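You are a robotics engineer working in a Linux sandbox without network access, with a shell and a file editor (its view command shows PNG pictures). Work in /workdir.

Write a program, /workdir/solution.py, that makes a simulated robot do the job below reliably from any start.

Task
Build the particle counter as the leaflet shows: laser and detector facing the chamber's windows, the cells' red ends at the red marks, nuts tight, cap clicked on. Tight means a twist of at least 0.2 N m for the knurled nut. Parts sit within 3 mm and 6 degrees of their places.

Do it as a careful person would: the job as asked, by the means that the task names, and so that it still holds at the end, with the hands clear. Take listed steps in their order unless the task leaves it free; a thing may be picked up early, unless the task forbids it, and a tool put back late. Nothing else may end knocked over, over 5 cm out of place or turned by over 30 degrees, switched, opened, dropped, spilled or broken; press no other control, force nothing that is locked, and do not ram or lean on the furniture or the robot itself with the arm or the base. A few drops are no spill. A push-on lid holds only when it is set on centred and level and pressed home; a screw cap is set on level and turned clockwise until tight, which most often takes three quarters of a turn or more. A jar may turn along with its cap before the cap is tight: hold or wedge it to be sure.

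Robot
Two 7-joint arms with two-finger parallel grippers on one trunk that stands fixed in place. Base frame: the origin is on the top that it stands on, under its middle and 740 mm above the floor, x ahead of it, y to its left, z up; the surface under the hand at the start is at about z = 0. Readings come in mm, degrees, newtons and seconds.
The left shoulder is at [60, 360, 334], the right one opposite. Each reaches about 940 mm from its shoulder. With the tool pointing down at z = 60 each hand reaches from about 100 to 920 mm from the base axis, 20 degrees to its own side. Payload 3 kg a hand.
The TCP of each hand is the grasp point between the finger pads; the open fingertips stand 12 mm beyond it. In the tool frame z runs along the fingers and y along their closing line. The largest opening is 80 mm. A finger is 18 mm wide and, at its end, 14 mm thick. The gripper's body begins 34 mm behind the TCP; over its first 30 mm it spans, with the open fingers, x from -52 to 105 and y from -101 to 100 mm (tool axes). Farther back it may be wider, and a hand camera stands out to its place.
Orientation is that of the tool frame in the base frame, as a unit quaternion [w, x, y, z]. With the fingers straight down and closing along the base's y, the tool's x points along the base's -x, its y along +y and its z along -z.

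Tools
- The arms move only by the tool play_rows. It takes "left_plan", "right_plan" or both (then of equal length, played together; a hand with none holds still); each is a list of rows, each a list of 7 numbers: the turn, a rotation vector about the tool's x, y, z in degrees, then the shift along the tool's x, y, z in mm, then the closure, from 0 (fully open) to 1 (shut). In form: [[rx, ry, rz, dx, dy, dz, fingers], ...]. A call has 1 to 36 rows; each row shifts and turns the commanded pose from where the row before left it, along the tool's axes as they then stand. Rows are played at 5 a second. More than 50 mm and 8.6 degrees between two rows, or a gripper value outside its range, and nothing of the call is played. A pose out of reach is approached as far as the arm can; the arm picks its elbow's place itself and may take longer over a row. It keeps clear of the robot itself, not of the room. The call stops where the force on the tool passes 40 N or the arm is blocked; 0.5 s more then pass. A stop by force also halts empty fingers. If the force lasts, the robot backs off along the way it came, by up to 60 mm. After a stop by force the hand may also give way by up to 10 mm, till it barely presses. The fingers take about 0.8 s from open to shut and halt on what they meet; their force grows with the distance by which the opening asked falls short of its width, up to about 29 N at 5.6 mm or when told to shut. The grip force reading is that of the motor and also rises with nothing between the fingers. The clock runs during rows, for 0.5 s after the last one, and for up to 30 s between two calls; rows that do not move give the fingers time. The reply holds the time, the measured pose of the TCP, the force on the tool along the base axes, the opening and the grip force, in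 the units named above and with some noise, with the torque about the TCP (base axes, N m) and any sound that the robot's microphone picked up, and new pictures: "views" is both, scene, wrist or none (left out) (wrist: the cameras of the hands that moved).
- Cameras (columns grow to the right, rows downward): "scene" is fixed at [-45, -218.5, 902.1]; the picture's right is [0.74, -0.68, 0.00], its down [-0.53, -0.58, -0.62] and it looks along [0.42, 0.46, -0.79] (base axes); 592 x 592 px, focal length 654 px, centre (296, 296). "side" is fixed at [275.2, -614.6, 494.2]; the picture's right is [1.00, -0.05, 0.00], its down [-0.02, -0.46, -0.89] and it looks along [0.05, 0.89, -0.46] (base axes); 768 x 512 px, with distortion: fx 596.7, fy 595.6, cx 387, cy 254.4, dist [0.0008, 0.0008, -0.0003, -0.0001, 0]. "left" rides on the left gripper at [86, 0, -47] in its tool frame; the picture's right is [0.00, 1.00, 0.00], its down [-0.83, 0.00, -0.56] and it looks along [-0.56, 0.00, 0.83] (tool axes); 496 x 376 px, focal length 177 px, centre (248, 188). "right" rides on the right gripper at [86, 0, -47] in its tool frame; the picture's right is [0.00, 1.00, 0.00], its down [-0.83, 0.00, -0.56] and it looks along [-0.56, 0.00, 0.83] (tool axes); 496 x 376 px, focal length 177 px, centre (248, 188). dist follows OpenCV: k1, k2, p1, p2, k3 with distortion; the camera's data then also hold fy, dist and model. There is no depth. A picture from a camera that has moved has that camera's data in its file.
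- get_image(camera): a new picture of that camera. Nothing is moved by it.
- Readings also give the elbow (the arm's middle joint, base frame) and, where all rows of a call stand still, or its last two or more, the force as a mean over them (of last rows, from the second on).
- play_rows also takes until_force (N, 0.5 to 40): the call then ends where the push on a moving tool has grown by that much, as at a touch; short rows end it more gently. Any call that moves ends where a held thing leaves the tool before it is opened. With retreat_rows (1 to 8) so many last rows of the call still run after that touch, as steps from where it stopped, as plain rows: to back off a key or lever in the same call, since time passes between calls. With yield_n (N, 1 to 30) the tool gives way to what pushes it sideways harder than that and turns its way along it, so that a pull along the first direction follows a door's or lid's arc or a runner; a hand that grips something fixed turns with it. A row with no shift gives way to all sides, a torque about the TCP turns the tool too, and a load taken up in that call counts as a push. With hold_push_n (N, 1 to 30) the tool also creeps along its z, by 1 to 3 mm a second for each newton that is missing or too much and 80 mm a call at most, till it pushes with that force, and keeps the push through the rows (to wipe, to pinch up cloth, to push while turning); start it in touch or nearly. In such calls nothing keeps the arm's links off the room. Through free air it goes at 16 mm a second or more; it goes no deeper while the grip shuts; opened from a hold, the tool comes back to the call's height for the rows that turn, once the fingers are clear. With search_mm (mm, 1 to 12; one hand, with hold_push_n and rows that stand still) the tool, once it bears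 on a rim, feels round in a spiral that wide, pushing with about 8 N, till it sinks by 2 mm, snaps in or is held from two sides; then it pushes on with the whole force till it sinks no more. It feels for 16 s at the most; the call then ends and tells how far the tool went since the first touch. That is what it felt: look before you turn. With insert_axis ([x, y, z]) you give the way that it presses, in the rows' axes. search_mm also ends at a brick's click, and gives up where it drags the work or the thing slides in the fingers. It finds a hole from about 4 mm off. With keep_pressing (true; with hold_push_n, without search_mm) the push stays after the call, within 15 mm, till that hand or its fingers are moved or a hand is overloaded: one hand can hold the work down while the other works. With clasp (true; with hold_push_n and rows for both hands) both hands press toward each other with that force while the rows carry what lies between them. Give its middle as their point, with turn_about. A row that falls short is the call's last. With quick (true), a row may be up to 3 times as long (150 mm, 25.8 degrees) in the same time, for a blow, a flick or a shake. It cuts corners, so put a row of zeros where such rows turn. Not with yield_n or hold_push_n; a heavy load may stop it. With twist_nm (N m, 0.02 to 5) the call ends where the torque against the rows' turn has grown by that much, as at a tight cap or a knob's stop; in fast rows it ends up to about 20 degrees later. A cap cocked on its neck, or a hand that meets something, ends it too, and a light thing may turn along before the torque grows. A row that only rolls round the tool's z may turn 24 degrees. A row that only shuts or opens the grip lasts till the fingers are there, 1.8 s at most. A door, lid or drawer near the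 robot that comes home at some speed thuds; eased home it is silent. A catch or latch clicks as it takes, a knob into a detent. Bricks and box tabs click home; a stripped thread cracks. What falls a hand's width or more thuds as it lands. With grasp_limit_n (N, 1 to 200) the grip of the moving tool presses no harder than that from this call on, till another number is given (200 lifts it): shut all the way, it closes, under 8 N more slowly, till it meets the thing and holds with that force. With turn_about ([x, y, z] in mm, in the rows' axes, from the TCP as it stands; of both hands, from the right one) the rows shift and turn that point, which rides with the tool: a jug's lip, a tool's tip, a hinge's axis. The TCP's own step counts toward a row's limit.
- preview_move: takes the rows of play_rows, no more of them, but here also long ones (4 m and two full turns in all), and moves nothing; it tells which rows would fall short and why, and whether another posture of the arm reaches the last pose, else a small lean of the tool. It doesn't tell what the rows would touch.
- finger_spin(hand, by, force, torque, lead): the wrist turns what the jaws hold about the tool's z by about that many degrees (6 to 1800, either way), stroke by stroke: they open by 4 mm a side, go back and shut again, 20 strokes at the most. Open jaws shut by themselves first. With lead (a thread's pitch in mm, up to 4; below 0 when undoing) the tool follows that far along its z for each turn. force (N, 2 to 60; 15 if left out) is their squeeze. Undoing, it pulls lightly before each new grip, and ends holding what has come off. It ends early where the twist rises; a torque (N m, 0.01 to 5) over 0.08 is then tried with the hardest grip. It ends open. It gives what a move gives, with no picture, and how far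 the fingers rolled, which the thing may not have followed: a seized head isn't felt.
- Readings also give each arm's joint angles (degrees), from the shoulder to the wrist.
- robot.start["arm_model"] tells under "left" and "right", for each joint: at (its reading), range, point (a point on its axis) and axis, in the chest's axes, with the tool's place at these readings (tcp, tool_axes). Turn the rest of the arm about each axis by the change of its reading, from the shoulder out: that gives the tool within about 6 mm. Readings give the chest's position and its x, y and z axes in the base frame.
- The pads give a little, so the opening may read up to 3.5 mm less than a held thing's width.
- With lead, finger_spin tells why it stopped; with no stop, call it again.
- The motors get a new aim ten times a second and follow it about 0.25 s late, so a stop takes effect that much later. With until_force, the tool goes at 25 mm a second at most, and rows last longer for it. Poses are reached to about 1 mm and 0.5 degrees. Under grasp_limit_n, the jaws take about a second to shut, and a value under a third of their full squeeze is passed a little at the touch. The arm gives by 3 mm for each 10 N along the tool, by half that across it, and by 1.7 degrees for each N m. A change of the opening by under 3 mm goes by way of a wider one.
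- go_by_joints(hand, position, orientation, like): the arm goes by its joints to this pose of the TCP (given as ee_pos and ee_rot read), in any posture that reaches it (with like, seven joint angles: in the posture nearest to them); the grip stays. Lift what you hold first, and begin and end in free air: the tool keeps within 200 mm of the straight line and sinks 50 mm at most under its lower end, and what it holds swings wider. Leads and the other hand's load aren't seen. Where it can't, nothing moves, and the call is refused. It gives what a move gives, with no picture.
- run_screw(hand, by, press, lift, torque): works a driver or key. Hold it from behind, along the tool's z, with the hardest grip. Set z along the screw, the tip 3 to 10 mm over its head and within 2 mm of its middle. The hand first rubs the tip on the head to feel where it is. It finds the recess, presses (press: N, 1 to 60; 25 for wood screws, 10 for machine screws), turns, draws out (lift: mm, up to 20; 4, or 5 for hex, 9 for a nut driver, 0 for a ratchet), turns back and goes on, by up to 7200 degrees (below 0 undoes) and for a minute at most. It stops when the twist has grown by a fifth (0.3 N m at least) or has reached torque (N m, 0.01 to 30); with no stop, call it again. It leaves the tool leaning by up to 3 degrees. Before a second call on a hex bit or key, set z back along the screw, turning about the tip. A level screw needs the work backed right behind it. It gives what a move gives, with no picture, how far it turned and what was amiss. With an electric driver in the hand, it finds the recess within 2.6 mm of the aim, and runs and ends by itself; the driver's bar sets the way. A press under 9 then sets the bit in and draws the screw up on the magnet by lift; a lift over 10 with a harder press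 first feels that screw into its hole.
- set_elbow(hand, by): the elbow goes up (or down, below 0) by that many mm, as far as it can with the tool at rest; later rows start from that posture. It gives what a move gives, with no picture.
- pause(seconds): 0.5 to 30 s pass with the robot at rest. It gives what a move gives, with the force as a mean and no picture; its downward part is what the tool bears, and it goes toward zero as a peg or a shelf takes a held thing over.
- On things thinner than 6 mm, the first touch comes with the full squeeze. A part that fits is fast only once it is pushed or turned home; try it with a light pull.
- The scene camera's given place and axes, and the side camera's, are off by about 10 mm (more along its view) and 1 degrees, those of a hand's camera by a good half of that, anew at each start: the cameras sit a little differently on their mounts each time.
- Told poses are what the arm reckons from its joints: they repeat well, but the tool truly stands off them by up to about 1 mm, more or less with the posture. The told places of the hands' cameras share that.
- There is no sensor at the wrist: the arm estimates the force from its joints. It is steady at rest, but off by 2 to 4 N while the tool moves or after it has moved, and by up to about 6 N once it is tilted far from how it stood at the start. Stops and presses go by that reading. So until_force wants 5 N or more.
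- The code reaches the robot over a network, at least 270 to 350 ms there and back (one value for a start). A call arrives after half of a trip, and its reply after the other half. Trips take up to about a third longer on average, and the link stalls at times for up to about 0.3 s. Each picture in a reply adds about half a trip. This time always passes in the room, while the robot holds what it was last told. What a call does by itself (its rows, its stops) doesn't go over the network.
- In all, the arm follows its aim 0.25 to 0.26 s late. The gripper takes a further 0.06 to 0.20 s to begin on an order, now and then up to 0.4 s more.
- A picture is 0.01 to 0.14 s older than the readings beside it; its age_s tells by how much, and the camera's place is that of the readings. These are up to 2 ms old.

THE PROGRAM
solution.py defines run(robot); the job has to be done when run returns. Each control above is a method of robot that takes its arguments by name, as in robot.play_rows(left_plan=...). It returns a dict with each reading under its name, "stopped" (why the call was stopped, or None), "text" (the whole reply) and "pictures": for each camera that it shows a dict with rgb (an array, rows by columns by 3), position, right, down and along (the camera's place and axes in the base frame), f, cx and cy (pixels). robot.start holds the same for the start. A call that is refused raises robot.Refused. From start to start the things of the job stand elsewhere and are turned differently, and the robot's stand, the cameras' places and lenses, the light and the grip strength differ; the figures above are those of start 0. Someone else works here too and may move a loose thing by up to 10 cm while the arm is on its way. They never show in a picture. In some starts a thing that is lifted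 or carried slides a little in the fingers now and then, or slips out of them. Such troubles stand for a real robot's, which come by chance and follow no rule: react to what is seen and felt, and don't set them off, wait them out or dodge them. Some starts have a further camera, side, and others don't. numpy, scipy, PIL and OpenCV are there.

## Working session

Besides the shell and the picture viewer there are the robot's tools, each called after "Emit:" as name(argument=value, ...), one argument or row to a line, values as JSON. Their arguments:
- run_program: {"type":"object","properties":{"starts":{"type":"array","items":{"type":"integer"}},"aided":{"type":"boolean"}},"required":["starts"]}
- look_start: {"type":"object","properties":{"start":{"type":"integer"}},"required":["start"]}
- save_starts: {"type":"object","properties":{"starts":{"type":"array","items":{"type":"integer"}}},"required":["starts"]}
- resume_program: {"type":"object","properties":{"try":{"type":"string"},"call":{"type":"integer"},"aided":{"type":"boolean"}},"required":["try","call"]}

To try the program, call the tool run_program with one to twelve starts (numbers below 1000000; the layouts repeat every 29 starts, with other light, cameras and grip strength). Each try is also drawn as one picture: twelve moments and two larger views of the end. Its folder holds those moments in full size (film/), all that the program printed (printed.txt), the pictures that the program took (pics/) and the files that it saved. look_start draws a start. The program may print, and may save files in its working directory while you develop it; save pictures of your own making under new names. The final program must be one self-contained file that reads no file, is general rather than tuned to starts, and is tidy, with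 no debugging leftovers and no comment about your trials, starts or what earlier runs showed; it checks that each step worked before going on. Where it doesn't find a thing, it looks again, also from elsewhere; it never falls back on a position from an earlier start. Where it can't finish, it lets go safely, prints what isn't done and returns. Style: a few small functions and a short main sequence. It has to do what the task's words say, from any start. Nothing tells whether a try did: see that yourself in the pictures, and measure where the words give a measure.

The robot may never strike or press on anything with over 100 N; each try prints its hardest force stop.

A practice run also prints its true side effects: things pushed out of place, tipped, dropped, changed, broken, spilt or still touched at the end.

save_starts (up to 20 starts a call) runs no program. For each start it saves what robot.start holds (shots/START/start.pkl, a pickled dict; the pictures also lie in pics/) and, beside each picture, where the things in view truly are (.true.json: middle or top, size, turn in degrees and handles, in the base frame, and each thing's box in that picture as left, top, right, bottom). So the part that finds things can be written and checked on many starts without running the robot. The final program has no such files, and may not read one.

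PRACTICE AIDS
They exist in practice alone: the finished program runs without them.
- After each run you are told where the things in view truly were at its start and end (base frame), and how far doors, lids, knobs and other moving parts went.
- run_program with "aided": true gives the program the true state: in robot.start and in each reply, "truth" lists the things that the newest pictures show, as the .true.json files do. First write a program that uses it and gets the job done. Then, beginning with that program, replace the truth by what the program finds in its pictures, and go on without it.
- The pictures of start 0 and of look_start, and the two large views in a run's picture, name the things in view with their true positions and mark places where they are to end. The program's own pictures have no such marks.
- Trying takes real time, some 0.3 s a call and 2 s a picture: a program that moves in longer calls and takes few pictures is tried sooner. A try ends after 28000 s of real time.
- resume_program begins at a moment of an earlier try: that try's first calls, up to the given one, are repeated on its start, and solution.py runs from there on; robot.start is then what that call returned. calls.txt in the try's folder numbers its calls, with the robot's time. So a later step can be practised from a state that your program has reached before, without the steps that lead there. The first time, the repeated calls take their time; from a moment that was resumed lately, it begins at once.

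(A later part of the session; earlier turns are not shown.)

```bash
cd /workdir && cat src/b1_kit.py src/c0_view.py
```

```text
# ---------------------------------------------------------------- the kit
# The base plate's axes are about the robot's: x away from it, y to its left. Each part is
# described as it sits in the finished counter, with its origin under its middle.

DECK = 8
SEATS = {
    "chamber": (49, -11, DECK), "laser": (49, 118, DECK),
    "white lens": (49, 34, DECK), "red lens": (49, 56, DECK), "blue lens": (49, 78, DECK),
    "green lens": (49, -112, DECK), "purple lens": (49, -82, DECK), "yellow lens": (49, -56, DECK),
    "sleeve": (49, -11, 42.5), "jet": (49, -11, 51.2), "cap": (49, -11, 81.5),
    "cell 1": (-26, 107, DECK), "cell 2": (-62, 107, DECK),
    "spacer 1": (-44, -52, DECK), "spacer 2": (-44, -128, DECK),
    "capsule": (-44, -2, DECK), "pump": (-44, 40, DECK), "board": (-44, -90, 22),
    "nut 1": (-44, -52, 30), "nut 2": (-44, -128, 30),
}
ORDER, THREAD = list(SEATS), 6.4
RACK_PLACES = {colour + " lens": shift(0, 67.5 - 27 * k, 10)
               for k, colour in enumerate(["yellow", "blue", "green", "red", "purple", "white"])}
ALONG_Y, ROUND, HALF = turn(X, -90), turn(Z, np.arange(360)), turn(Z, [0, 180])


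def mark(colour, width, z):
    """A round spot or hole on a level face."""
    return rod(colour, width, (z, z + 0.1))


def cell_holder(colour, floor):
    end = [wall(colour, 24.5, 33.5, (floor, 21)), *placed(turn(Z, 90), wall(colour, (19, 36), 9.7, (floor, 21))),
           *placed(turn(Z, -90), wall(colour, (-36, -19), 9.7, (floor, 21)))]
    return end + placed(turn(Z, 180), *end)


def base_plate():
    def at(name, *solids):
        return placed(shift(*SEATS[name][:2]), *solids)

    solids = [block("grey", 167.6, 299.5, (0, DECK))]
    for name, x, y, top in [("laser", 27, 37.3, 17.8), ("chamber", 45, 45, 17.8), ("pump", 45, 25, 16.5),
                            *[(lens, 35.2, 9.2, 20.2) for lens in RACK_PLACES]]:
        solids += at(name, *socket("dark", x, y, (DECK, top)))
    solids += at("capsule", rod("dark", 21.5, (DECK, 19.5)), mark("any", 11, 19.5))
    for k in "12":
        solids += at("cell " + k, *cell_holder("dark", DECK), block("red", 24.5, (-37.3, -36), (DECK, 22.3)))
        solids += at("spacer " + k, rod("metal", 5.8, (DECK, 35)))
    return solids + [block("metal", 24, y, (0, 3)) for y in ((150, 174), (-174, -150))]


def lens(colour):
    solids = [block(colour, 34, 8, (0, 42))]
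    if colour != "green":
        return solids + placed(shift(z=24) @ ALONG_Y, rod("any", 12 if colour == "red" else 21, (-4.1, 4.1)))
    return solids + [block("any", 12, 8, (42, 42.1)),
                     *placed(shift(z=24) @ ALONG_Y, rod("gold", 15.7, (4, 4.1)), rod("dark", 9.8, (4.1, 4.2)))]


def leaning(solid, top):
    """The block, with its top face moved to that range of x."""
    solid[0][1, :, X] = *top, *top[::-1]
    return solid


def leaflet(colour):
    return [leaning(block(colour, (0, 185), 420, (0, 268)), (137, 141))]


SLAB, PLATE, LEAFLET = Shape(base_plate()[:1], 4), Shape(base_plate(), 3), Shape(leaflet("white"), 5)
BENCH_END, BENCH_BACK = 548, 400
NEXT_KIT = Shape([block("any", (-150, -30), (-655, -532), (0, 115)), block("any", (-150, 50), (-900, -690), (0, 110)),
                  *placed(shift(160, -825), *leaflet("any"))], 8)
ARM_FOOT = Shape([block("any", (-150, 35), 184, (0, 26)), rod("any", (150, 120), (0, 140)), block("any", (-130, 0), 130, (0, 110)),
                  rod("any", 120, (140, 390)), *placed(shift(y=-35), rod("any", 116, (200, 390)))], 6)
KEEP_OFF = Shape([rod("any", 207, (24, 100)), rod("any", 176, (100, 390))], 2.5)  # The robot lets no hand closer to a foot.
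POST = Shape([rod("any", 98, (0, 60)), rod("any", 50, (60, 90)), block("any", (-60, 58), 54, (85, 110)),
              leaning(block("any", (-35, 25), 60, (110, 900)), (-200, -110))], 5)
STAND = Shape([block("white", 38, 100, (0, 22)), *placed(shift(y=25), mark("any", 11, 22)),
               *placed(shift(y=-25), mark("any", 11, 22))], 3, HALF)
TRAY = Shape([block("white", 72, 90, (2, 7)), block("white", 50, 70, (0, 2)), *placed(shift(18), *cell_holder("white", 7)),
              *placed(shift(-18), *cell_holder("white", 7))], 3, HALF)
EMPTY_RACK = [block("white", 56, 170, (2, 10)), block("white", 40, 150, (0, 2))] + [
    solid for place in RACK_PLACES.values()
    for solid in placed(shift(y=place[Y, 3]), *socket("white", 35.2, 9.2, (10, 21)))]
RACK = Shape(EMPTY_RACK, 3)
FULL_RACK = Shape(EMPTY_RACK[:2] + [solid for name, place in RACK_PLACES.items()
                                    for solid in placed(place, *lens(name.split()[0]))], 3,
                  clues=[(colour, RACK_PLACES[colour + " lens"][:3, 3] + (0, 0, 36), 20) for colour in ("blue", "green", "red")])
SYMMETRIES = {"sleeve": ROUND, "jet": ROUND, "cap": ROUND, "capsule": ROUND, "nut": ROUND, "chamber": HALF,
              "spacer": np.vstack([ROUND, shift(z=14) @ turn(X, 180) @ ROUND]),
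              "cell": shift(z=9) @ turn(Y, np.arange(360)) @ shift(z=-9),
              **{name: HALF for name in RACK_PLACES if name != "green lens"}}
CLUES = {"jet": [("bore", (0, 0, 40), 4.5)], "capsule": [("teal", (0, 0, 53), 7)]}
SHAPES = {name: Shape(solids, 1.5, SYMMETRIES.get(name, HALF[:1]), CLUES.get(name, ())) for name, solids in {
    "chamber": [block("dark", 44, 44, (0, 46)), block("red", 4.4, (11, 22), (46, 46.1)),
                block("red", 4.4, (-22, -11), (46, 46.1)),
                *placed(shift(z=24) @ ALONG_Y, rod("wood", 18, (-22.2, 22.2)), rod("dark", 11.5, (-22.3, 22.3)))],
    "laser": [block("gold", 25.6, 35.6, (0, 36)), *placed(shift(z=24) @ ALONG_Y, rod("dark", 13, (-26, -17.8)))],
    **{name: lens(name.split()[0]) for name in RACK_PLACES},
    "sleeve": [rod("gold", 17.4, (0, 11.5)), rod("gold", 26, (11.5, 22.8)), mark("any", 8.8, 22.8)],
    "jet": [rod("metal", 7, (0, 13.5)), rod("metal", 15.6, (13.5, 25.3)), rod("metal", 7.9, (25.3, 38)),
            rod("metal", (7.9, 5.5), (38, 40)), mark("bore", 4.2, 40)],
    "cap": [rod("orange", 13.8, (0, 14))],
    "cell": placed(shift(z=9) @ ALONG_Y, rod("red", 17.8, (-32, -21)), rod("teal", 17.8, (-21, 32)),
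                   mark("wood", 14, 32), mark("any", 9, -32.1)),
    "spacer": [rod("dark", 14.8, (0, 14))],
    "capsule": [rod("teal", 8, (0, 12)), rod("teal", 25, (12, 17.3)), rod("white", 24.3, (17.3, 43.7)),
                rod("white", (24.3, 5.6), (43.7, 49)), rod("teal", 5.6, (49, 55))],
    "pump": [block("blue", 43.7, 23.7, (0, 25.8)), *placed(shift(9.2), rod("metal", 20.8, (25.8, 43.8))),
             *placed(shift(-13.8, 6), rod("metal", 4, (25.8, 34))), *placed(shift(-13.8, -6), rod("metal", 4, (25.8, 34)))],
    "board": [block("green", 53.6, 101, (0, 1.5)), block("navy", (-1.7, 19.7), 33.8, (1.5, 11.8)),
              block("metal", (0.3, 17.7), 29.9, (11.8, 11.9)), block("any", (-21, -9), (4, 16), (1.5, 3)),
              block("metal", (-23, -17), (-19, -5), (1.5, 6.5)), block("any", (-12, -6), (-20, 0), (1.5, 2.5)),
              *placed(shift(y=38), mark("wood", 6.8, 1.5)), *placed(shift(y=-38), mark("wood", 6.8, 1.5))],
    "nut": [rod("red", 16.2, (0, 6)), rod("red", 26.7, (6, 14.1)), mark("any", 6, 14.1)],
}.items()}
FRONT, BACK = shift(y=4) @ turn(X, -90), shift(y=-4) @ turn(X, 90)
TELLTALES = {  # Spots (with z outward) that tell which way round a part is, and by how much they stand out at the least.
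    SHAPES["chamber"]: ([shift(0, -16.5, 46), shift(0, 16.5, 46)], 0.11),
    SHAPES["green lens"]: ([shift(z=42), shift(z=29) @ FRONT], 0.2),
    **{SHAPES[colour + " lens"]: ([shift(z=z) @ FRONT, shift(z=z) @ BACK], contrast) for colour, z, contrast in [
        ("white", 31.5, 0.06), ("red", 27, 0.33), ("blue", 31.5, 0.27), ("purple", 31.5, 0.17), ("yellow", 31.5, 0.55)]}}
BORES = {"jet": (shift(z=39.6), 2.8), "cap": (turn(X, 180), 5.5)}  # The mouth, and the radius of its rim.
SLENDER = SHAPES["jet"], SHAPES["capsule"]  # These have faint edges, fall over easily and can't stand on their tops.


# ---------------------------------------------------------------- pictures

class View:
    """A picture of a hand camera, with its colours referred to the table's wood."""

    def __init__(self, arm, picture):
        self.arm, self.told = arm, camera_pose(picture)
        self.focal, self.centre = picture["f"], np.array([picture["cx"], picture["cy"]]) - 0.5
        self.rgb = cv2.GaussianBlur(np.float32(picture["rgb"]), (0, 0), 0.5)
        self.size = np.array(self.rgb.shape[1::-1])
        self.tool, self.opening = arm.pose, arm.opening
        self.tints = against_wood(tint(self.rgb))

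    @property
    def pose(self):
        return shift(*self.arm.told_offset) @ self.told @ self.arm.correction

    def foreign(self):
        """How badly some unknown thing would explain each pixel."""
        return np.min([strangeness(self.tints, colour) for colour in range(ANY)], 0).clip(None, 4) + 3

    def dots(self):
        """How far each pixel is (1) or is not (-1) darker than its surroundings in all directions."""
        light, cross = np.ascontiguousarray(self.tints[..., 2]), np.eye(9, dtype=np.uint8)
        lines = [np.ones((1, 11), np.uint8), np.ones((11, 1), np.uint8), cross, cross[::-1]]
        darker = np.min([cv2.morphologyEx(light, cv2.MORPH_CLOSE, line) for line in lines], 0) - light
        return 4 * np.sqrt(darker.clip(0, 0.25)) - 1

    def pixels(self, points, pose=None):
        pose = self.pose if pose is None else pose
        seen = (points - pose[:3, 3]) @ pose[:3, :3]
        return seen[..., :2] / np.maximum(seen[..., 2:], 1e-3) * self.focal + self.centre

    def rays(self, pixels):
        return unit(np.c_[(pixels - self.centre) / self.focal, np.ones(len(pixels))]) @ self.pose[:3, :3].T

    def inside(self, pixels, margin=2):
        return ((pixels > margin) & (pixels < self.size - 1 - margin)).all(-1)

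    def hand(self):
        return Thing(hand_shape(round(self.opening)), self.pose @ inv(self.arm.mount))

    def cast(self, things, pixels):
        return cast([*things, self.hand()], self.pose[:3, 3], self.rays(pixels))

    def expect(self, things):
        """Notes for each pixel how tall the known thing in it is, and how badly that thing explains its tint."""
        self.colours, self.tops = np.full(self.size[::-1], WOOD, np.uint8), np.zeros(self.size[::-1], np.float32)
        solids, pose = [], self.pose
        for thing in [*things, self.hand()]:
            solids += zip(np.split(apply(thing.pose, thing.shape.corners), thing.shape.starts), thing.shape.colours)
        for points, colour in sorted(solids, key=lambda solid: solid[0][:, Z].max()):
            pixels = self.pixels(cut_off(points, (points - pose[:3, 3]) @ pose[:3, Z] - 5), pose)
            if len(pixels):
                hull, is_unknown = cv2.convexHull(np.int32(pixels * 16)), colour == ANY and np.ptp(points[:, Z]) > 25
                cv2.fillConvexPoly(self.colours, hull, int(colour), shift=4)
                cv2.fillConvexPoly(self.tops, hull, 999 if is_unknown else points[:, Z].max(), shift=4)
        self.unexplained = np.minimum(strangeness(self.tints, self.colours), self.foreign)

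    def evidence(self, points, colours):
        """How far the picture speaks for (1) or against (-1) these colours at the points; and which of them show."""
        pixels = self.pixels(points)
        column, row = np.moveaxis(np.int32(pixels.clip(0, self.size - 1) + 0.5), -1, 0)
        shows = self.inside(pixels) & (self.tops[row, column] < points[..., Z] + 8) & (colours != ANY)
        evidence = np.tanh((self.unexplained[row, column] - strangeness(self.tints[row, column], colours)) / 2)
        evidence = np.where((colours == METAL) & (self.colours[row, column] == GREY), evidence.clip(0, 1), evidence)
        return np.where(colours == BORE, self.dots[row, column], evidence), shows

    def outline(self, thing, others):
        """The thing's edge points that show, their pixels, their normals and the change of tint across them."""
        shape, eye = thing.shape, apply(inv(thing.pose), self.pose[:3, 3])
        facing = (shape.edge_faces * (eye - shape.edge_points)).sum(-1) > 0
        sharp = (shape.edge_faces[0] * shape.edge_faces[1]).sum(-1) < 0.8
        pixels = self.pixels(apply(thing.pose, shape.edge_points))
        k = np.flatnonzero(((facing[0] != facing[1]) | facing[0] & sharp) & self.inside(pixels, 4))
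        way = self.pixels(apply(thing.pose, shape.edge_points[k] + 0.1 * shape.edge_ways[k])) - pixels[k]
        normals = unit(way)[:, ::-1] * (1, -1)
        sides = np.vstack([pixels[k] - 0.4 * normals, pixels[k] + 0.4 * normals])
        depth, owner, colour, face = (a.reshape(2, len(k), *a.shape[1:]) for a in self.cast([thing, *others], sides))
        distance = norm(eye - shape.edge_points[k])
        covered = ((depth < distance * 0.975) & (owner != 0)).any(0) | (depth < distance * 0.975).all(0)
        plain = (colour[0] == colour[1]) & (((face[0] * face[1]).sum(-1) > 0.8) | (colour[0] == DARK))
        shows = (owner == 0).any(0) & ~covered & ~plain & (colour != ANY).any(0)
        change = (TINTS[colour[1]] - TINTS[colour[0]]) * (colour < METAL).all(0)[:, None]
        return shape.edge_points[k][shows], pixels[k][shows], normals[shows], change[shows]

    def match(self, thing, others, reach):
        """For each edge point that shows: the point, its normal, where the picture has that edge, and how surely."""
        points, pixels, normals, change = self.outline(thing, others)
        steps = np.arange(-reach - 2, reach + 2.1, 0.5)
        line = pixels[:, None] + steps[:, None] * normals[:, None]
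        along = 0.7 * normals[:, None, ::-1] * (1, -1)
        rgb, tints = (sample(image, line + along) + sample(image, line - along) for image in (self.rgb, self.tints))
        slope = norm(rgb[:, 5:-1] - rgb[:, 1:-5]) + norm(rgb[:, 4:-2] - rgb[:, 2:-4])
        before, here, after = slope[:, :-2], slope[:, 1:-1], slope[:, 2:]
        seen = (tints[:, 7:-1] - tints[:, 1:-7]) / 2
        wanted = np.maximum(norm(change), 1e-6)[:, None]
        trust = np.where(wanted > 0.2, (seen * change[:, None]).sum(-1) / wanted / np.minimum(0.7 * wanted, 0.4),
                         np.minimum(norm(seen) / 0.25, 0.6)).clip(0, 1)
        trust *= (here >= before) & (here > after)
        best = np.arange(len(points)), (trust * np.sqrt(here) * np.exp(-(steps[4:-4] / reach) ** 2)).argmax(1)
        fine = (0.25 * (before - after) / np.minimum(before + after - 2 * here, -1e-6))[best].clip(-0.25, 0.25)
        return points, normals, pixels + (steps[4:-4][best[1]] + fine)[:, None] * normals, trust[best]


def cut_off(points, heights):
    """Points that span as much of a convex solid as lies above a plane, from its corners and their heights over it."""
    above = heights > 0
    if above.all():
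        return points
    share = heights[above, None] / (heights[above, None] - heights[~above])
    crossings = points[above, None] + share[..., None] * (points[~above] - points[above, None])
    return np.vstack([points[above], crossings.reshape(-1, 3)])


def against_wood(tints):
    """Takes the camera's colour cast and the broad shadows out, going by the table's wood."""
    coarse, wood = tints[::4, ::4], TINTS[WOOD, :2]
    for spread in (0.1, 0.06, 0.04, 0.04):
        weights = np.exp(-(norm(coarse[..., :2] - wood) / spread) ** 2 / 2) * (coarse[..., 0] > 0.18) + 1e-9
        wood = np.average(coarse[..., :2], (0, 1), weights)
    usual = np.average(coarse[..., 2], None, weights)
    near = [cv2.GaussianBlur(np.float32(image), (0, 0), 9) for image in (weights * (coarse[..., 2] - usual), weights)]
    tints[..., 2] -= usual + cv2.resize(near[0] / (near[1] + 0.1), tints.shape[1::-1])
    tints[..., :2] -= wood - TINTS[WOOD, :2]
    return tints


def sample(image, pixels):
    """The image between its pixels, for a table of pixels."""
    if not pixels.size:
        return np.zeros(pixels.shape[:-1] + image.shape[2:])
    return cv2.remap(image, np.float32(pixels), None, cv2.INTER_LINEAR, borderMode=cv2.BORDER_REPLICATE)


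@functools.lru_cache(None)
def hand_shape(opening):
    """What the hand may hide from its own camera."""
    return Shape([block("any", *zip(low, high)) for low, high in hand_boxes(opening)[:7] + [(-1,) * 3, (1,) * 3]], 20)


def settle(misses, start, spread, rounds=4):
    """Robust least squares: the values, held near zero by their spreads, that make the weighted misses small."""
    values = np.array(start, float)
    for _ in range(rounds):
        miss, weight = misses(values)
        if weight[weight > 0.1].sum() < 3:
            break
        slopes = np.transpose([(misses(values + step)[0] - miss) / 0.01 for step in 0.01 * np.eye(len(values))])
        weight = weight / (1 + (miss / max(0.3, 1.2 * np.median(np.abs(miss[weight > 0.1])))) ** 2)
        stiffness = slopes.T * weight @ slopes + np.diag(1 / np.square(spread))
        values -= np.linalg.solve(stiffness, slopes.T * weight @ miss + values / np.square(spread))
    return values
```

```bash
cd /workdir && cat src/c1_find.py src/d_arm.py
```

```text
# ---------------------------------------------------------------- finding things

LEVEL = (5, 5, 0, 0, 0, 10)


def calibrate(arm, views, plate_pose):
    """Finds how the camera truly sits on the hand, from views of the base plate; gives the plate's pose."""
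    values = np.zeros(12)

    def placing(values):
        return motion(values[:6]), nudged(plate_pose, values[6:])

    def misses(values):
        correction, pose = placing(values)
        return joined((view.pixels(apply(pose, points), view.pose @ inv(arm.correction) @ correction), *found)
                      for view, (points, *found) in matches)

    for shape, reach in [(SLAB, 24), (SLAB, 16), (SLAB, 8), (SLAB, 4), (PLATE, 4), (PLATE, 2.5), (PLATE, 1.5)]:
        arm.correction, pose = placing(values)
        matches = [(view, view.match(Thing(shape, pose), [], reach)) for view in views]
        values = settle(misses, values, [6, 6, 12, 0.6, 0.6, 0.6, 30, 30, 0.3, 0.005, 0.005, 1])
    arm.correction, pose = placing(values)
    return pose


def joined(matches):
    """Misses across the edges, and their weights, from (pixels, normals, found pixels, trust) of several views."""
    pixels, normals, found, trust = map(np.concatenate, zip(*matches))
    return ((pixels - found) * normals).sum(1), trust


def find_plate(views):
    """The grey slab with wood all round it."""
    x, y = np.meshgrid(np.arange(100, 700, 4.0), np.arange(-600, 800, 4.0))
    grey = seen = 0
    for view in views:
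        pixels = view.pixels(np.stack([x, y, 0 * x + DECK], -1))
        shows = view.inside(pixels) & (pixels[..., 1] < 0.75 * view.size[1])
        grey, seen = grey + shows * (norm(sample(view.tints, pixels)[..., :2]) < 0.18), seen + shows
    grey = (grey + 0.005) / (seen + 0.01)
    inner, outer = ndimage.uniform_filter(grey, (75, 42)), ndimage.uniform_filter(grey, (87, 54))
    score = inner - (outer * 87 * 54 - inner * 75 * 42) / (87 * 54 - 75 * 42)
    k = np.argmax(score)
    return shift(x.flat[k], y.flat[k]), score.flat[k]


def fit(views, thing, others, spread, reaches=(4, 2.5, 1.5), axes=np.eye(4)):
    """Moves the thing till its edges lie on those of the pictures; spread says how freely, along and about the axes."""
    pivot = shift(*thing.middle - axes[:3, 3]) @ axes
    start, values = inv(pivot) @ thing.pose, np.zeros(6)

    def misses(values):
        pose = pivot @ motion(values) @ start
        return joined((view.pixels(apply(pose, points)), *found) for view, (points, *found) in matches)

    for reach in reaches if views else ():
        matches = [(view, view.match(thing, others, reach)) for view in views]
        values = settle(misses, values, np.maximum(spread, 1e-3), 3)
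        thing.pose = pivot @ motion(values) @ start


def support(views, thing, others):
    """How well the pictures bear the thing out in its colours and its edges, from 0 to 1."""
    colour, edges = [np.zeros(10)], [np.zeros(10)]
    for view in views:
        points = apply(thing.pose, thing.shape.telling)
        depth, owner, colours, _ = view.cast([thing, *others], view.pixels(points))
        evidence, shows = view.evidence(points, colours)
        colour.append(evidence[shows & (owner == 0) & (depth > norm(points - view.pose[:3, 3]) - 1)])
        points, normals, found, trust = view.match(thing, others, 1.5)
        miss = ((view.pixels(apply(thing.pose, points)) - found) * normals).sum(1)
        edges.append(trust * np.exp(-miss ** 2))
    colour, edges = np.concatenate(colour), np.concatenate(edges)
    thing.support = colour.mean(), edges.mean()
    return (0.3 * min(colour.mean(), 1.5 * edges.mean()) + 0.7 * edges.mean()) * min(len(colour) / (35 * len(views) + 25), 1)


def likeness(views, shape, poses, count=120):
    """A quick measure of how well the colours of the pictures suit the shape, for many poses."""
    turned = poses[:, :3, :3].transpose(0, 2, 1)
    points, normals = shape.skin[:count] @ turned + poses[:, None, :3, 3], shape.skin_normals[:count] @ turned
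    total = weights = np.zeros(len(poses))
    for view in views:
        evidence, shows = view.evidence(points, shape.skin_colours[:count])
        weight = shows * (normals * unit(view.pose[:3, 3] - points)).sum(-1).clip(0, 1)
        total, weights = total + (weight * evidence).sum(1), weights + weight.sum(1)
    return total / (weights + 10)


def sides(shape, any_side):
    """Turns that put the shape on its foot, its sides or its top."""
    return [np.eye(4), *turn(X, [90, -90]), *turn(Y, [90, -90, 180])][:6 - (shape in SLENDER) if any_side else 1]


@functools.lru_cache(None)
def rests(shape, any_side):
    """The ways in which the shape can lie on the table, with its middle over the origin."""
    turns = turn(Z, np.arange(0, 360, 30 if shape.radius < 50 else 15))
    poses = [turns @ shape.resting(side @ shift(*-shape.middle), 0) for side in sides(shape, any_side)]
    return distinct(shape, np.vstack(poses), 99, 9)


def spots(views, colour, size, heights, area, count):
    """The places in the area where a patch of that colour and size shows best from all sides."""
    step = min(3.0, size / 3)
    x, y = np.meshgrid(*(np.arange(low, high, step) for low, high in area))
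    best = -np.inf
    for height in heights:
        total = seen = 0
        for view in views:
            evidence, shows = view.evidence(np.stack([x, y, 0 * x + height], -1), colour)
            weight = shows / (np.hypot(x - view.pose[X, 3], y - view.pose[Y, 3]) ** 2 + view.pose[Z, 3] ** 2)
            total, seen = total + evidence * weight, seen + weight
        core, around = (ndimage.gaussian_filter((total - 3e-6) / (seen + 6e-6), size / step / k) for k in (8, 1.5))
        best = np.maximum(best, core - around.clip(-0.3, 1))
    peaks = np.flatnonzero((best == ndimage.maximum_filter(best, int((size + 9) / step))) & (best > -0.2))
    return [(x.flat[k], y.flat[k]) for k in peaks[np.argsort(-best.flat[peaks])][:count]]


def climb(views, shape, poses, loose=False):
    """Lets the poses wander toward better likeness, dropping the worst; gives the rest and their scores."""
    random, stride = np.random.default_rng(0), min(2 + shape.radius / 5, 12)
    for scale in (1, 0.8, 0.6, 0.4, 0.3, 0.2, 0.15):
        steps = random.normal(size=(len(poses), max(4, 120 // len(poses)), 6)) * scale
        steps *= (stride, stride, 3 * loose, 10 * loose, 10 * loose, min(15, 500 / shape.radius))
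        steps[:, 0] = 0
        middles = poses @ np.r_[shape.middle, 1]
        tries = turn(X, steps[..., 3]) @ turn(Y, steps[..., 4]) @ turn(Z, steps[..., 5]) @ poses[:, None]
        tries[..., :3, 3] += (middles[:, None] - tries @ np.r_[shape.middle, 1])[..., :3] + steps[..., :3]
        scores = likeness(views, shape, tries.reshape(-1, 4, 4)).reshape(len(poses), -1)
        keep = np.argsort(-scores.max(1))[:max(4, len(poses) * 3 // 5)]
        poses, scores = tries[keep, scores.argmax(1)[keep]], scores.max(1)[keep]
    return poses, scores


def closest(views, point, count=6):
    """The nearest views in which the point is not hidden."""
    return sorted((view for view in views if view.evidence(np.asarray(point) + (0, 0, 15), WOOD)[1]),
                  key=lambda view: norm(view.pose[:3, 3] - point))[:count]


def overlap(thing, others):
    """How deep the thing reaches into the others."""
    points = apply(thing.pose, thing.shape.skin[:60])
    return max([other.shape.depth_of(apply(inv(other.pose), points)).max() for other in others
                if norm(other.middle - thing.middle) < other.shape.radius + thing.shape.radius], default=-99)


def telltale(views, thing, others):
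    """How plainly the spots that tell the thing's way round stand out from their sides: 0 to 1.5, and 1 if none shows."""
    spots, least = TELLTALES.get(thing.shape, ((), 1))
    patches, seen = np.array([[(x, y, 0) for y in (-1, 0, 1)] for x in (0, -13, 13)]), [(1, 0.05)]
    for view, spot in itertools.product(views, spots):
        pose = thing.pose @ spot
        pixels, facing = view.pixels(apply(pose, patches)), unit(view.pose[:3, 3] - pose[:3, 3]) @ pose[:3, Z]
        if facing > 0.2 and view.inside(pixels).all() and not view.cast([thing, *others], pixels.reshape(-1, 2))[1].any():
            middle, left, right = sample(view.tints, pixels).mean(1) * (1, 1, 0.4)
            seen.append((min(norm(middle - (left + right) / 2) / least, 1.5), facing - 0.2))
    return np.average(np.array(seen)[:, 0], weights=np.array(seen)[:, 1])


def fitted(views, shape, pose, others, spread=LEVEL):
    """A thing that is fitted to the pictures from that pose on, with its score."""
    thing = Thing(shape, pose)
    fit(views, thing, others, spread, (4, 2.5, 1.5) if shape.radius < 50 else (7, 4, 2.5, 1.5))
    thing.score = support(views, thing, others) * telltale(views, thing, others) / (0.65 if shape in SLENDER else 1)
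    thing.score -= 0.02 * np.clip(overlap(thing, others) - 1, 0, 12)
    return thing


def best_of(things):
    """The best supported thing; the more upright, the likelier."""
    return max(things, key=lambda thing: thing.score + 0.04 * thing.pose[Z, Z], default=None)


def distinct(shape, poses, distance, angle):
    """The poses, without those that look nearly like an earlier one."""
    kept = []
    for pose in poses:
        if all(norm(apply(pose - other, shape.middle)) > distance or shape.angle_between(pose, other) > angle for other in kept):
            kept.append(pose)
    return np.array(kept)


def look_alikes(thing, any_side):
    """The thing's pose, and those a quarter or half turn from it in which it fills about the same room."""
    shape, pivot = thing.shape, shift(z=thing.shape.middle[Z])
    level, size = apply(thing.pose, shape.corners)[:, Z].min(), np.ptp(shape.corners, axis=0)
    poses = [shape.resting(thing.pose @ pivot @ side @ inv(pivot), level) for side in sides(shape, any_side)
             if np.abs(np.abs(side[:3, :3]) @ size - size).max() < 5]
    pivot = shift(*(thing.pose @ pivot)[:3, 3])
    return distinct(shape, np.vstack([pivot @ turn(Z, [0, 90, 180, 270]) @ inv(pivot) @ pose for pose in poses]), 99, 30)


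def polish(views, thing, others):
    """Tries whether the thing faces another way, or leans on something."""
    shape, is_free = thing.shape, len(views) > 1 and thing.shape in SHAPES.values()
    lead = -1 if is_free else 0.2 if shape in SLENDER else 0.02
    for _ in range(3):
        before, *tries = [fitted(views, shape, pose, others) for pose in look_alikes(thing, is_free)]
        thing = best_of([before, *(other for other in tries if other.score > before.score + lead)])
        if thing is before:
            break
    return loosened(views, thing, others, [thing.pose, climb(views, shape, thing.pose[None], True)[0][0]]) if is_free else thing


def loosened(views, thing, others, starts):
    """The thing, or a leaning or raised one from one of the starts if the pictures plainly favour that."""
    loose = best_of(fitted(views, thing.shape, pose, others, (5, 5, 5, 10, 10, 10)) for pose in starts)
    differs = abs(loose.middle[Z] - thing.middle[Z]) > 2 or norm(loose.pose[Z, :3] - thing.pose[Z, :3]) > 0.12
    return loose if differs and loose.score > thing.score * 1.1 + 0.01 else thing


def measure(views, things, others):
    """The best match to close pictures, from some first guesses; a poor match may be a part that is tipped."""
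    thing = best_of(polish(views, guess, others) for guess in things)
    if thing.score > 0.4 or len(views) < 2:
        return thing
    tipped = [thing.pose @ turn(axis, lean) @ half for axis in (X, Y) for lean in (-12, 12) for half in HALF]
    return loosened(views, thing, others, distinct(thing.shape, tipped, 1, 5))


def guesses(views, shape, others, area, any_side):
    """For each place that the colours suggest: how strongly, and some poses."""
    for number, (colour, point, size) in enumerate(shape.clues):
        ways = rests(shape, any_side and not number)
        clues = ways @ np.r_[point, 1]
        heights = {round(height / 4) * 4 + level for height in clues[:, Z] for level in (0, DECK)}
        for x, y in spots(views, COLOUR_NAMES.index(colour), size, heights, area, 10 // len(shape.clues)):
            starts = np.array([shift(x - clue[X], y - clue[Y], level) @ way
                               for level in sorted({0, level_at(others, x, y)}) for way, clue in zip(ways, clues)])
            poses, scores = (starts, [0]) if colour == "bore" else climb(closest(views, (x, y, 15)), shape, starts)
            yield max(scores[0], 0.3 if number else -1), poses


def search(views, shape, others, area, any_side=True):
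    """The likeliest places of the shape in the area, the best first; the views must expect the others."""
    ranked = sorted(guesses(views, shape, others, area, any_side), key=lambda guess: -guess[0])
    things = [best_of(fitted(closest(views, apply(pose, shape.middle)), shape, pose, others)
                      for pose in distinct(shape, poses, 3, 8))
              for score, poses in ranked if score > min(ranked[0][0], 0.45) - 0.3]
    things.sort(key=lambda thing: -thing.score)
    return [polish(closest(views, thing.middle), thing, others) for thing in things[:1]] + things[1:]


def level_at(things, x, y):
    """The height of the floor of the base plate, the tray or the rack, if one of them is at that place."""
    for thing in things:
        if thing.shape in (PLATE, TRAY, RACK):
            offset = np.abs(apply(inv(thing.pose), np.array([x, y, 0]))[:2])
            if (offset < thing.shape.corners[:8, :2].max(0) + 3).all():
                return thing.shape.corners[:8, Z].max()
    return 0


def find_leaflet(views, plate, others):
    """The white wedge behind the base plate."""
    for view in views:
        view.expect(others)
    found = []
    for x in range(110, 191, 16):
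        poses = np.array([plate.pose @ shift(x, y) @ turn(Z, yaw) for y in range(-110, 111, 10) for yaw in (-6, 0, 6)])
        found.append(Thing(LEAFLET, poses[likeness(views, LEAFLET, poses, 2000).argmax()]))
        fit(views, found[-1], others, (10, 20, 0, 0, 0, 3), (10, 6, 4, 2))
    return max(found, key=lambda thing: support(views, thing, others))
# ---------------------------------------------------------------- arms

UPPER_ARM, FOREARM, WRIST = np.array([82.5, 0, 316]), np.array([-82.5, 0, 384]), np.array([-88.0, 0, 207])
PARKED = np.array([0, -30, 0, 90, 0, 120, 0.0])
SPHERES = [[(-3, 0, 52, 78), (-78, 0, 46, 81), (3, 0, 134, 75)],
           [(-6, -22, -99, 71), (-8, 78, 3, 66), (-8, -73, 7, 66)],
           [(0, 0, 120, 75), (0, 0, 220, 72), (82, 55, 316, 68), (82, -55, 316, 68)],
           [(0, 0, -300, 70), (0, 10, -220, 72), (0, 60, -150, 60), (0, 70, -75, 58), (4, 78, 6, 62), (-3, -5, 2, 74)],
           [(0, 0, -240, 56), (0, 0, -165, 60),
            (-3, 0, -79, 59), (0, 70, -61, 53), (0, -70, -62, 52), (93, 0, -73, 25), (0, 0, -7, 39)]]
NEAR_END, MOVING, LINKS, FAR_END = slice(0, 7), slice(6, 23), slice(8, 18), slice(14, 23)


def hand_boxes(opening, closing_to=80):
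    """Boxes (low and high corner, tool frame) around the fingers on their way, the body and the camera."""
    inner, outer = min(opening, closing_to) / 2, opening / 2
    fingers = [[(-9, inner, -7), (9, outer + 14.5, 12)], [(-10, inner + 3, -20), (10, outer + 22, -5)],
               [(-11, inner + 8, -34), (11, outer + 27, -18)]]
    fingers += [[(a[0], -b[1], a[2]), (b[0], -a[1], b[2])] for a, b in fingers]
    body = [[(-21, -102, -60), (21, 102, -32)], [(-32, -102, -150), (32, 102, -60)], [(-53, -17, -92), (0, 17, -46)],
            [(0, -8, -100), (80, 8, -62)]]
    camera = [[(68, -16, -84), (x, 16, z)] for x, z in ((86, -42), (96, -49), (106, -56), (113, -64))]
    return np.array(fingers + body + camera, float)


def box_distance(boxes, points):
    """Least distance of the points (in columns) from each box; below zero inside."""
    low, high = np.float32(boxes).transpose(1, 2, 0)[..., None]
    return np.maximum(low - points[:, None], points[:, None] - high).max(0).min(1, initial=99)


def sphere_gaps(these, those):
    """Least room between two sets of spheres, for rows of them."""
    apart = norm(these[..., :, None, :3] - those[..., None, :, :3]) - these[..., :, None, 3] - those[..., None, :, 3]
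    return apart.min((-1, -2))


def within(points, low, high):
    """Those of the points (in columns) that lie between two corners."""
    return points.compress(((points > np.float32(low)[:, None]) & (points < np.float32(high)[:, None])).all(0), 1)


def corners(boxes):
    return np.where(np.array(list(itertools.product((0, 1), repeat=3))), boxes[:, None, 0], boxes[:, None, 1]).reshape(-1, 3)


class Arm:
    """Kinematics, state and basic moves of one arm."""

    def __init__(self, robot, side):
        self.robot, self.side = robot, side
        model = robot.start["arm_model"][side]
        self.shoulder = np.add(robot.start["chest position"], model["point"][0])
        self.limits = np.array(model["range"], float)
        self.signs = np.where(np.arange(7) % 2, 1, np.sign(model["axis"][0][2]))
        self.closure, self.offset, self.failed = 0.0, np.zeros(3), []
        self.read(robot.start)
        self.aim = self.pose
        self.told_mount = inv(self.pose) @ camera_pose(robot.start["pictures"][side])
        self.correction, self.told_offset = np.eye(4), np.zeros(3)

    @property
    def mount(self):
        return self.told_mount @ self.correction

    @property
    def is_parked(self):
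        return np.abs(self.joints - PARKED).max() < 10

    def read(self, reply):
        w, x, y, z = reply[self.side + "_ee_rot"]
        self.pose = shift(*self.offset + reply[self.side + "_ee_pos"])
        self.pose[:3, :3] = Rotation.from_quat([x, y, z, w]).as_matrix()
        self.joints = np.array(reply[self.side + "_joint angles"], float)
        self.opening = reply[self.side + "_grip_width"]
        self.force = np.array(reply[self.side + "_wrist_force"])
        self.reply = reply
        return reply

    def links(self, joints):
        """Tool poses, and spheres (x, y, z, radius) along the arm from its foot to its fingers, for rows of joint angles."""
        q = np.atleast_2d(joints) * self.signs
        head = shift(*self.shoulder) @ turn(Z, q[:, 0])
        upper = head @ turn(Y, q[:, 1]) @ turn(Z, q[:, 2])
        fore = upper @ shift(*UPPER_ARM) @ turn(Y, q[:, 3]) @ shift(*FOREARM) @ turn(Z, q[:, 4])
        tool = fore @ turn(Y, q[:, 5]) @ shift(*WRIST) @ turn(Z, q[:, 6])
        foot = np.broadcast_to(shift(*self.shoulder[:2]), head.shape)
        spheres = [np.c_[link[:, :3] @ (x, y * self.signs[0], z, 1), np.full(len(q), radius)]
                   for link, part in zip((foot, head, upper, fore, tool), SPHERES) for x, y, z, radius in part]
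        return tool, np.stack(spheres, 1)

    def postures(self, pose):
        """All joint angles that give the pose, in steps of the last joint."""
        q7 = np.arange(*np.sort(self.limits[6] * self.signs[6]), 2)
        hand = (pose @ turn(Z, -q7))[:, :3, :3]
        wrist = pose[:3, 3] - self.shoulder - hand @ WRIST
        seen = np.einsum("nji,nj->ni", hand, wrist)
        a, b = norm(UPPER_ARM), norm(FOREARM)
        found = []
        with np.errstate(invalid="ignore"):
            q4 = np.degrees(np.arccos((norm(wrist) ** 2 - a * a - b * b) / (2 * a * b))
                            + np.arccos(UPPER_ARM @ FOREARM / (a * b)))
            bent = turn(Y, -q4)[:, :3, :3] @ UPPER_ARM + FOREARM
            for way in (1, -1):
                q6 = np.degrees(way * np.arccos(bent[:, Z] / np.hypot(seen[:, X], seen[:, Z]))
                                - np.arctan2(seen[:, X], seen[:, Z]))
                across = np.einsum("nij,nj->ni", turn(Y, q6)[:, :3, :3], seen)
                q5 = np.degrees(np.arctan2(0, bent[:, X]) - np.arctan2(across[:, Y], across[:, X]))
                upper = hand @ (turn(Y, -q6) @ turn(Z, -q5) @ turn(Y, -q4))[:, :3, :3]
                for lean in (1, -1):
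                    q123 = np.degrees([np.arctan2(lean * upper[:, Y, Z], lean * upper[:, X, Z]),
                                       lean * np.arccos(upper[:, Z, Z]),
                                       np.arctan2(lean * upper[:, Z, Y], -lean * upper[:, Z, X])])
                    found.append(np.stack([*q123, q4, q5, q6, q7], 1))
        low, high = self.limits.T
        joints = (np.vstack(found) * self.signs - low) % 360 + low
        return joints[((joints > low + 2) & (joints < high - 2)).all(1)]

    def strain(self, joints):
        """How awkward postures are: twisted, near a joint's end or stretched."""
        room = np.minimum(joints - self.limits[:, 0], self.limits[:, 1] - joints)
        return ((joints[:, 2] / 70) ** 2 + (joints[:, 4] / 70) ** 2 + (joints[:, 0] / 130) ** 2
                + (np.maximum(1 - room / (20, 15, 20, 10, 20, 15, 30), 0) ** 2).sum(1) * 4
                + np.maximum(1 - (joints[:, 3] - 27) / 30, 0) ** 2 * 6
                + np.maximum(-joints[:, 1] / 20 - 2, 0) ** 2 + np.maximum(joints[:, 3] / 5 - 32, 0) ** 2)

    def play(self, rows, **options):
        """Plays rows; the aim follows them unless the arm stopped or fell short."""
        plan = [[*map(float, step[3:]), *map(float, step[:3]), self.closure] for step in rows]
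        reply = self.read(self.robot.play_rows(**{self.side + "_plan": plan}, **options))
        for step in rows:
            self.aim = self.aim @ motion(step)
        if reply["stopped"] or max(gap(self.aim, self.pose)) > 6:
            self.aim = self.pose
        return reply

    def slide(self, goal, speed=150, **options):
        """Moves the tool in a straight line; tells whether it got there."""
        way = step_of(inv(self.aim) @ goal)
        count = int(min(max(norm(way[:3]) * 5 / speed, norm(way[3:]) / 6) + 1, 36))
        stations = [self.aim @ motion(way * k / count) for k in range(count + 1)]
        reply = self.play([step_of(inv(a) @ b) for a, b in zip(stations, stations[1:])], **options)
        return not reply["stopped"] and max(gap(goal, self.pose)) < 3

    def swing(self, joints, pose):
        x, y, z, w = Rotation.from_matrix(pose[:3, :3]).as_quat().tolist()
        reply = self.read(self.robot.go_by_joints(hand=self.side, position=(pose[:3, 3] - self.offset).tolist(),
                                                  orientation=[w, x, y, z], like=joints.tolist()))
        self.aim = pose if not reply["stopped"] and max(gap(pose, self.pose)) < 3 else self.pose
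        if reply["stopped"]:
            raise Trouble("the %s arm was stopped on its way" % self.side)

    def open_to(self, opening):
        self.closure = float(np.clip(1 - opening / 80, 0, 1))
        return self.play([np.zeros(6)])

    def align(self, views):
        """Makes the told places of the camera agree with those of the tool."""
        matrix = np.vstack([np.c_[view.told[:3, :3], np.eye(3)] for view in views])
        apart = np.concatenate([(view.tool - view.told @ inv(self.told_mount))[:3, 3] for view in views])
        self.told_offset = np.linalg.lstsq(matrix, apart, rcond=0.02)[0][3:]
        self.told_mount = motion(np.mean([step_of(inv(view.tool) @ shift(*self.told_offset) @ view.told)
                                          for view in views], 0))

    def shift_frame(self, offset):
        """Lets this arm's positions agree with the common frame."""
        self.offset, self.told_offset = self.offset + offset, self.told_offset + offset
        self.pose, self.aim = shift(*offset) @ self.pose, shift(*offset) @ self.aim

    def picture(self):
        return View(self, self.play([np.zeros(6)], views="wrist")["pictures"][self.side])


def camera_pose(picture):
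    pose = shift(*picture["position"])
    pose[:3, :3] = Rotation.from_matrix(np.transpose([picture[k] for k in ("right", "down", "along")])).as_matrix()
    return pose
```

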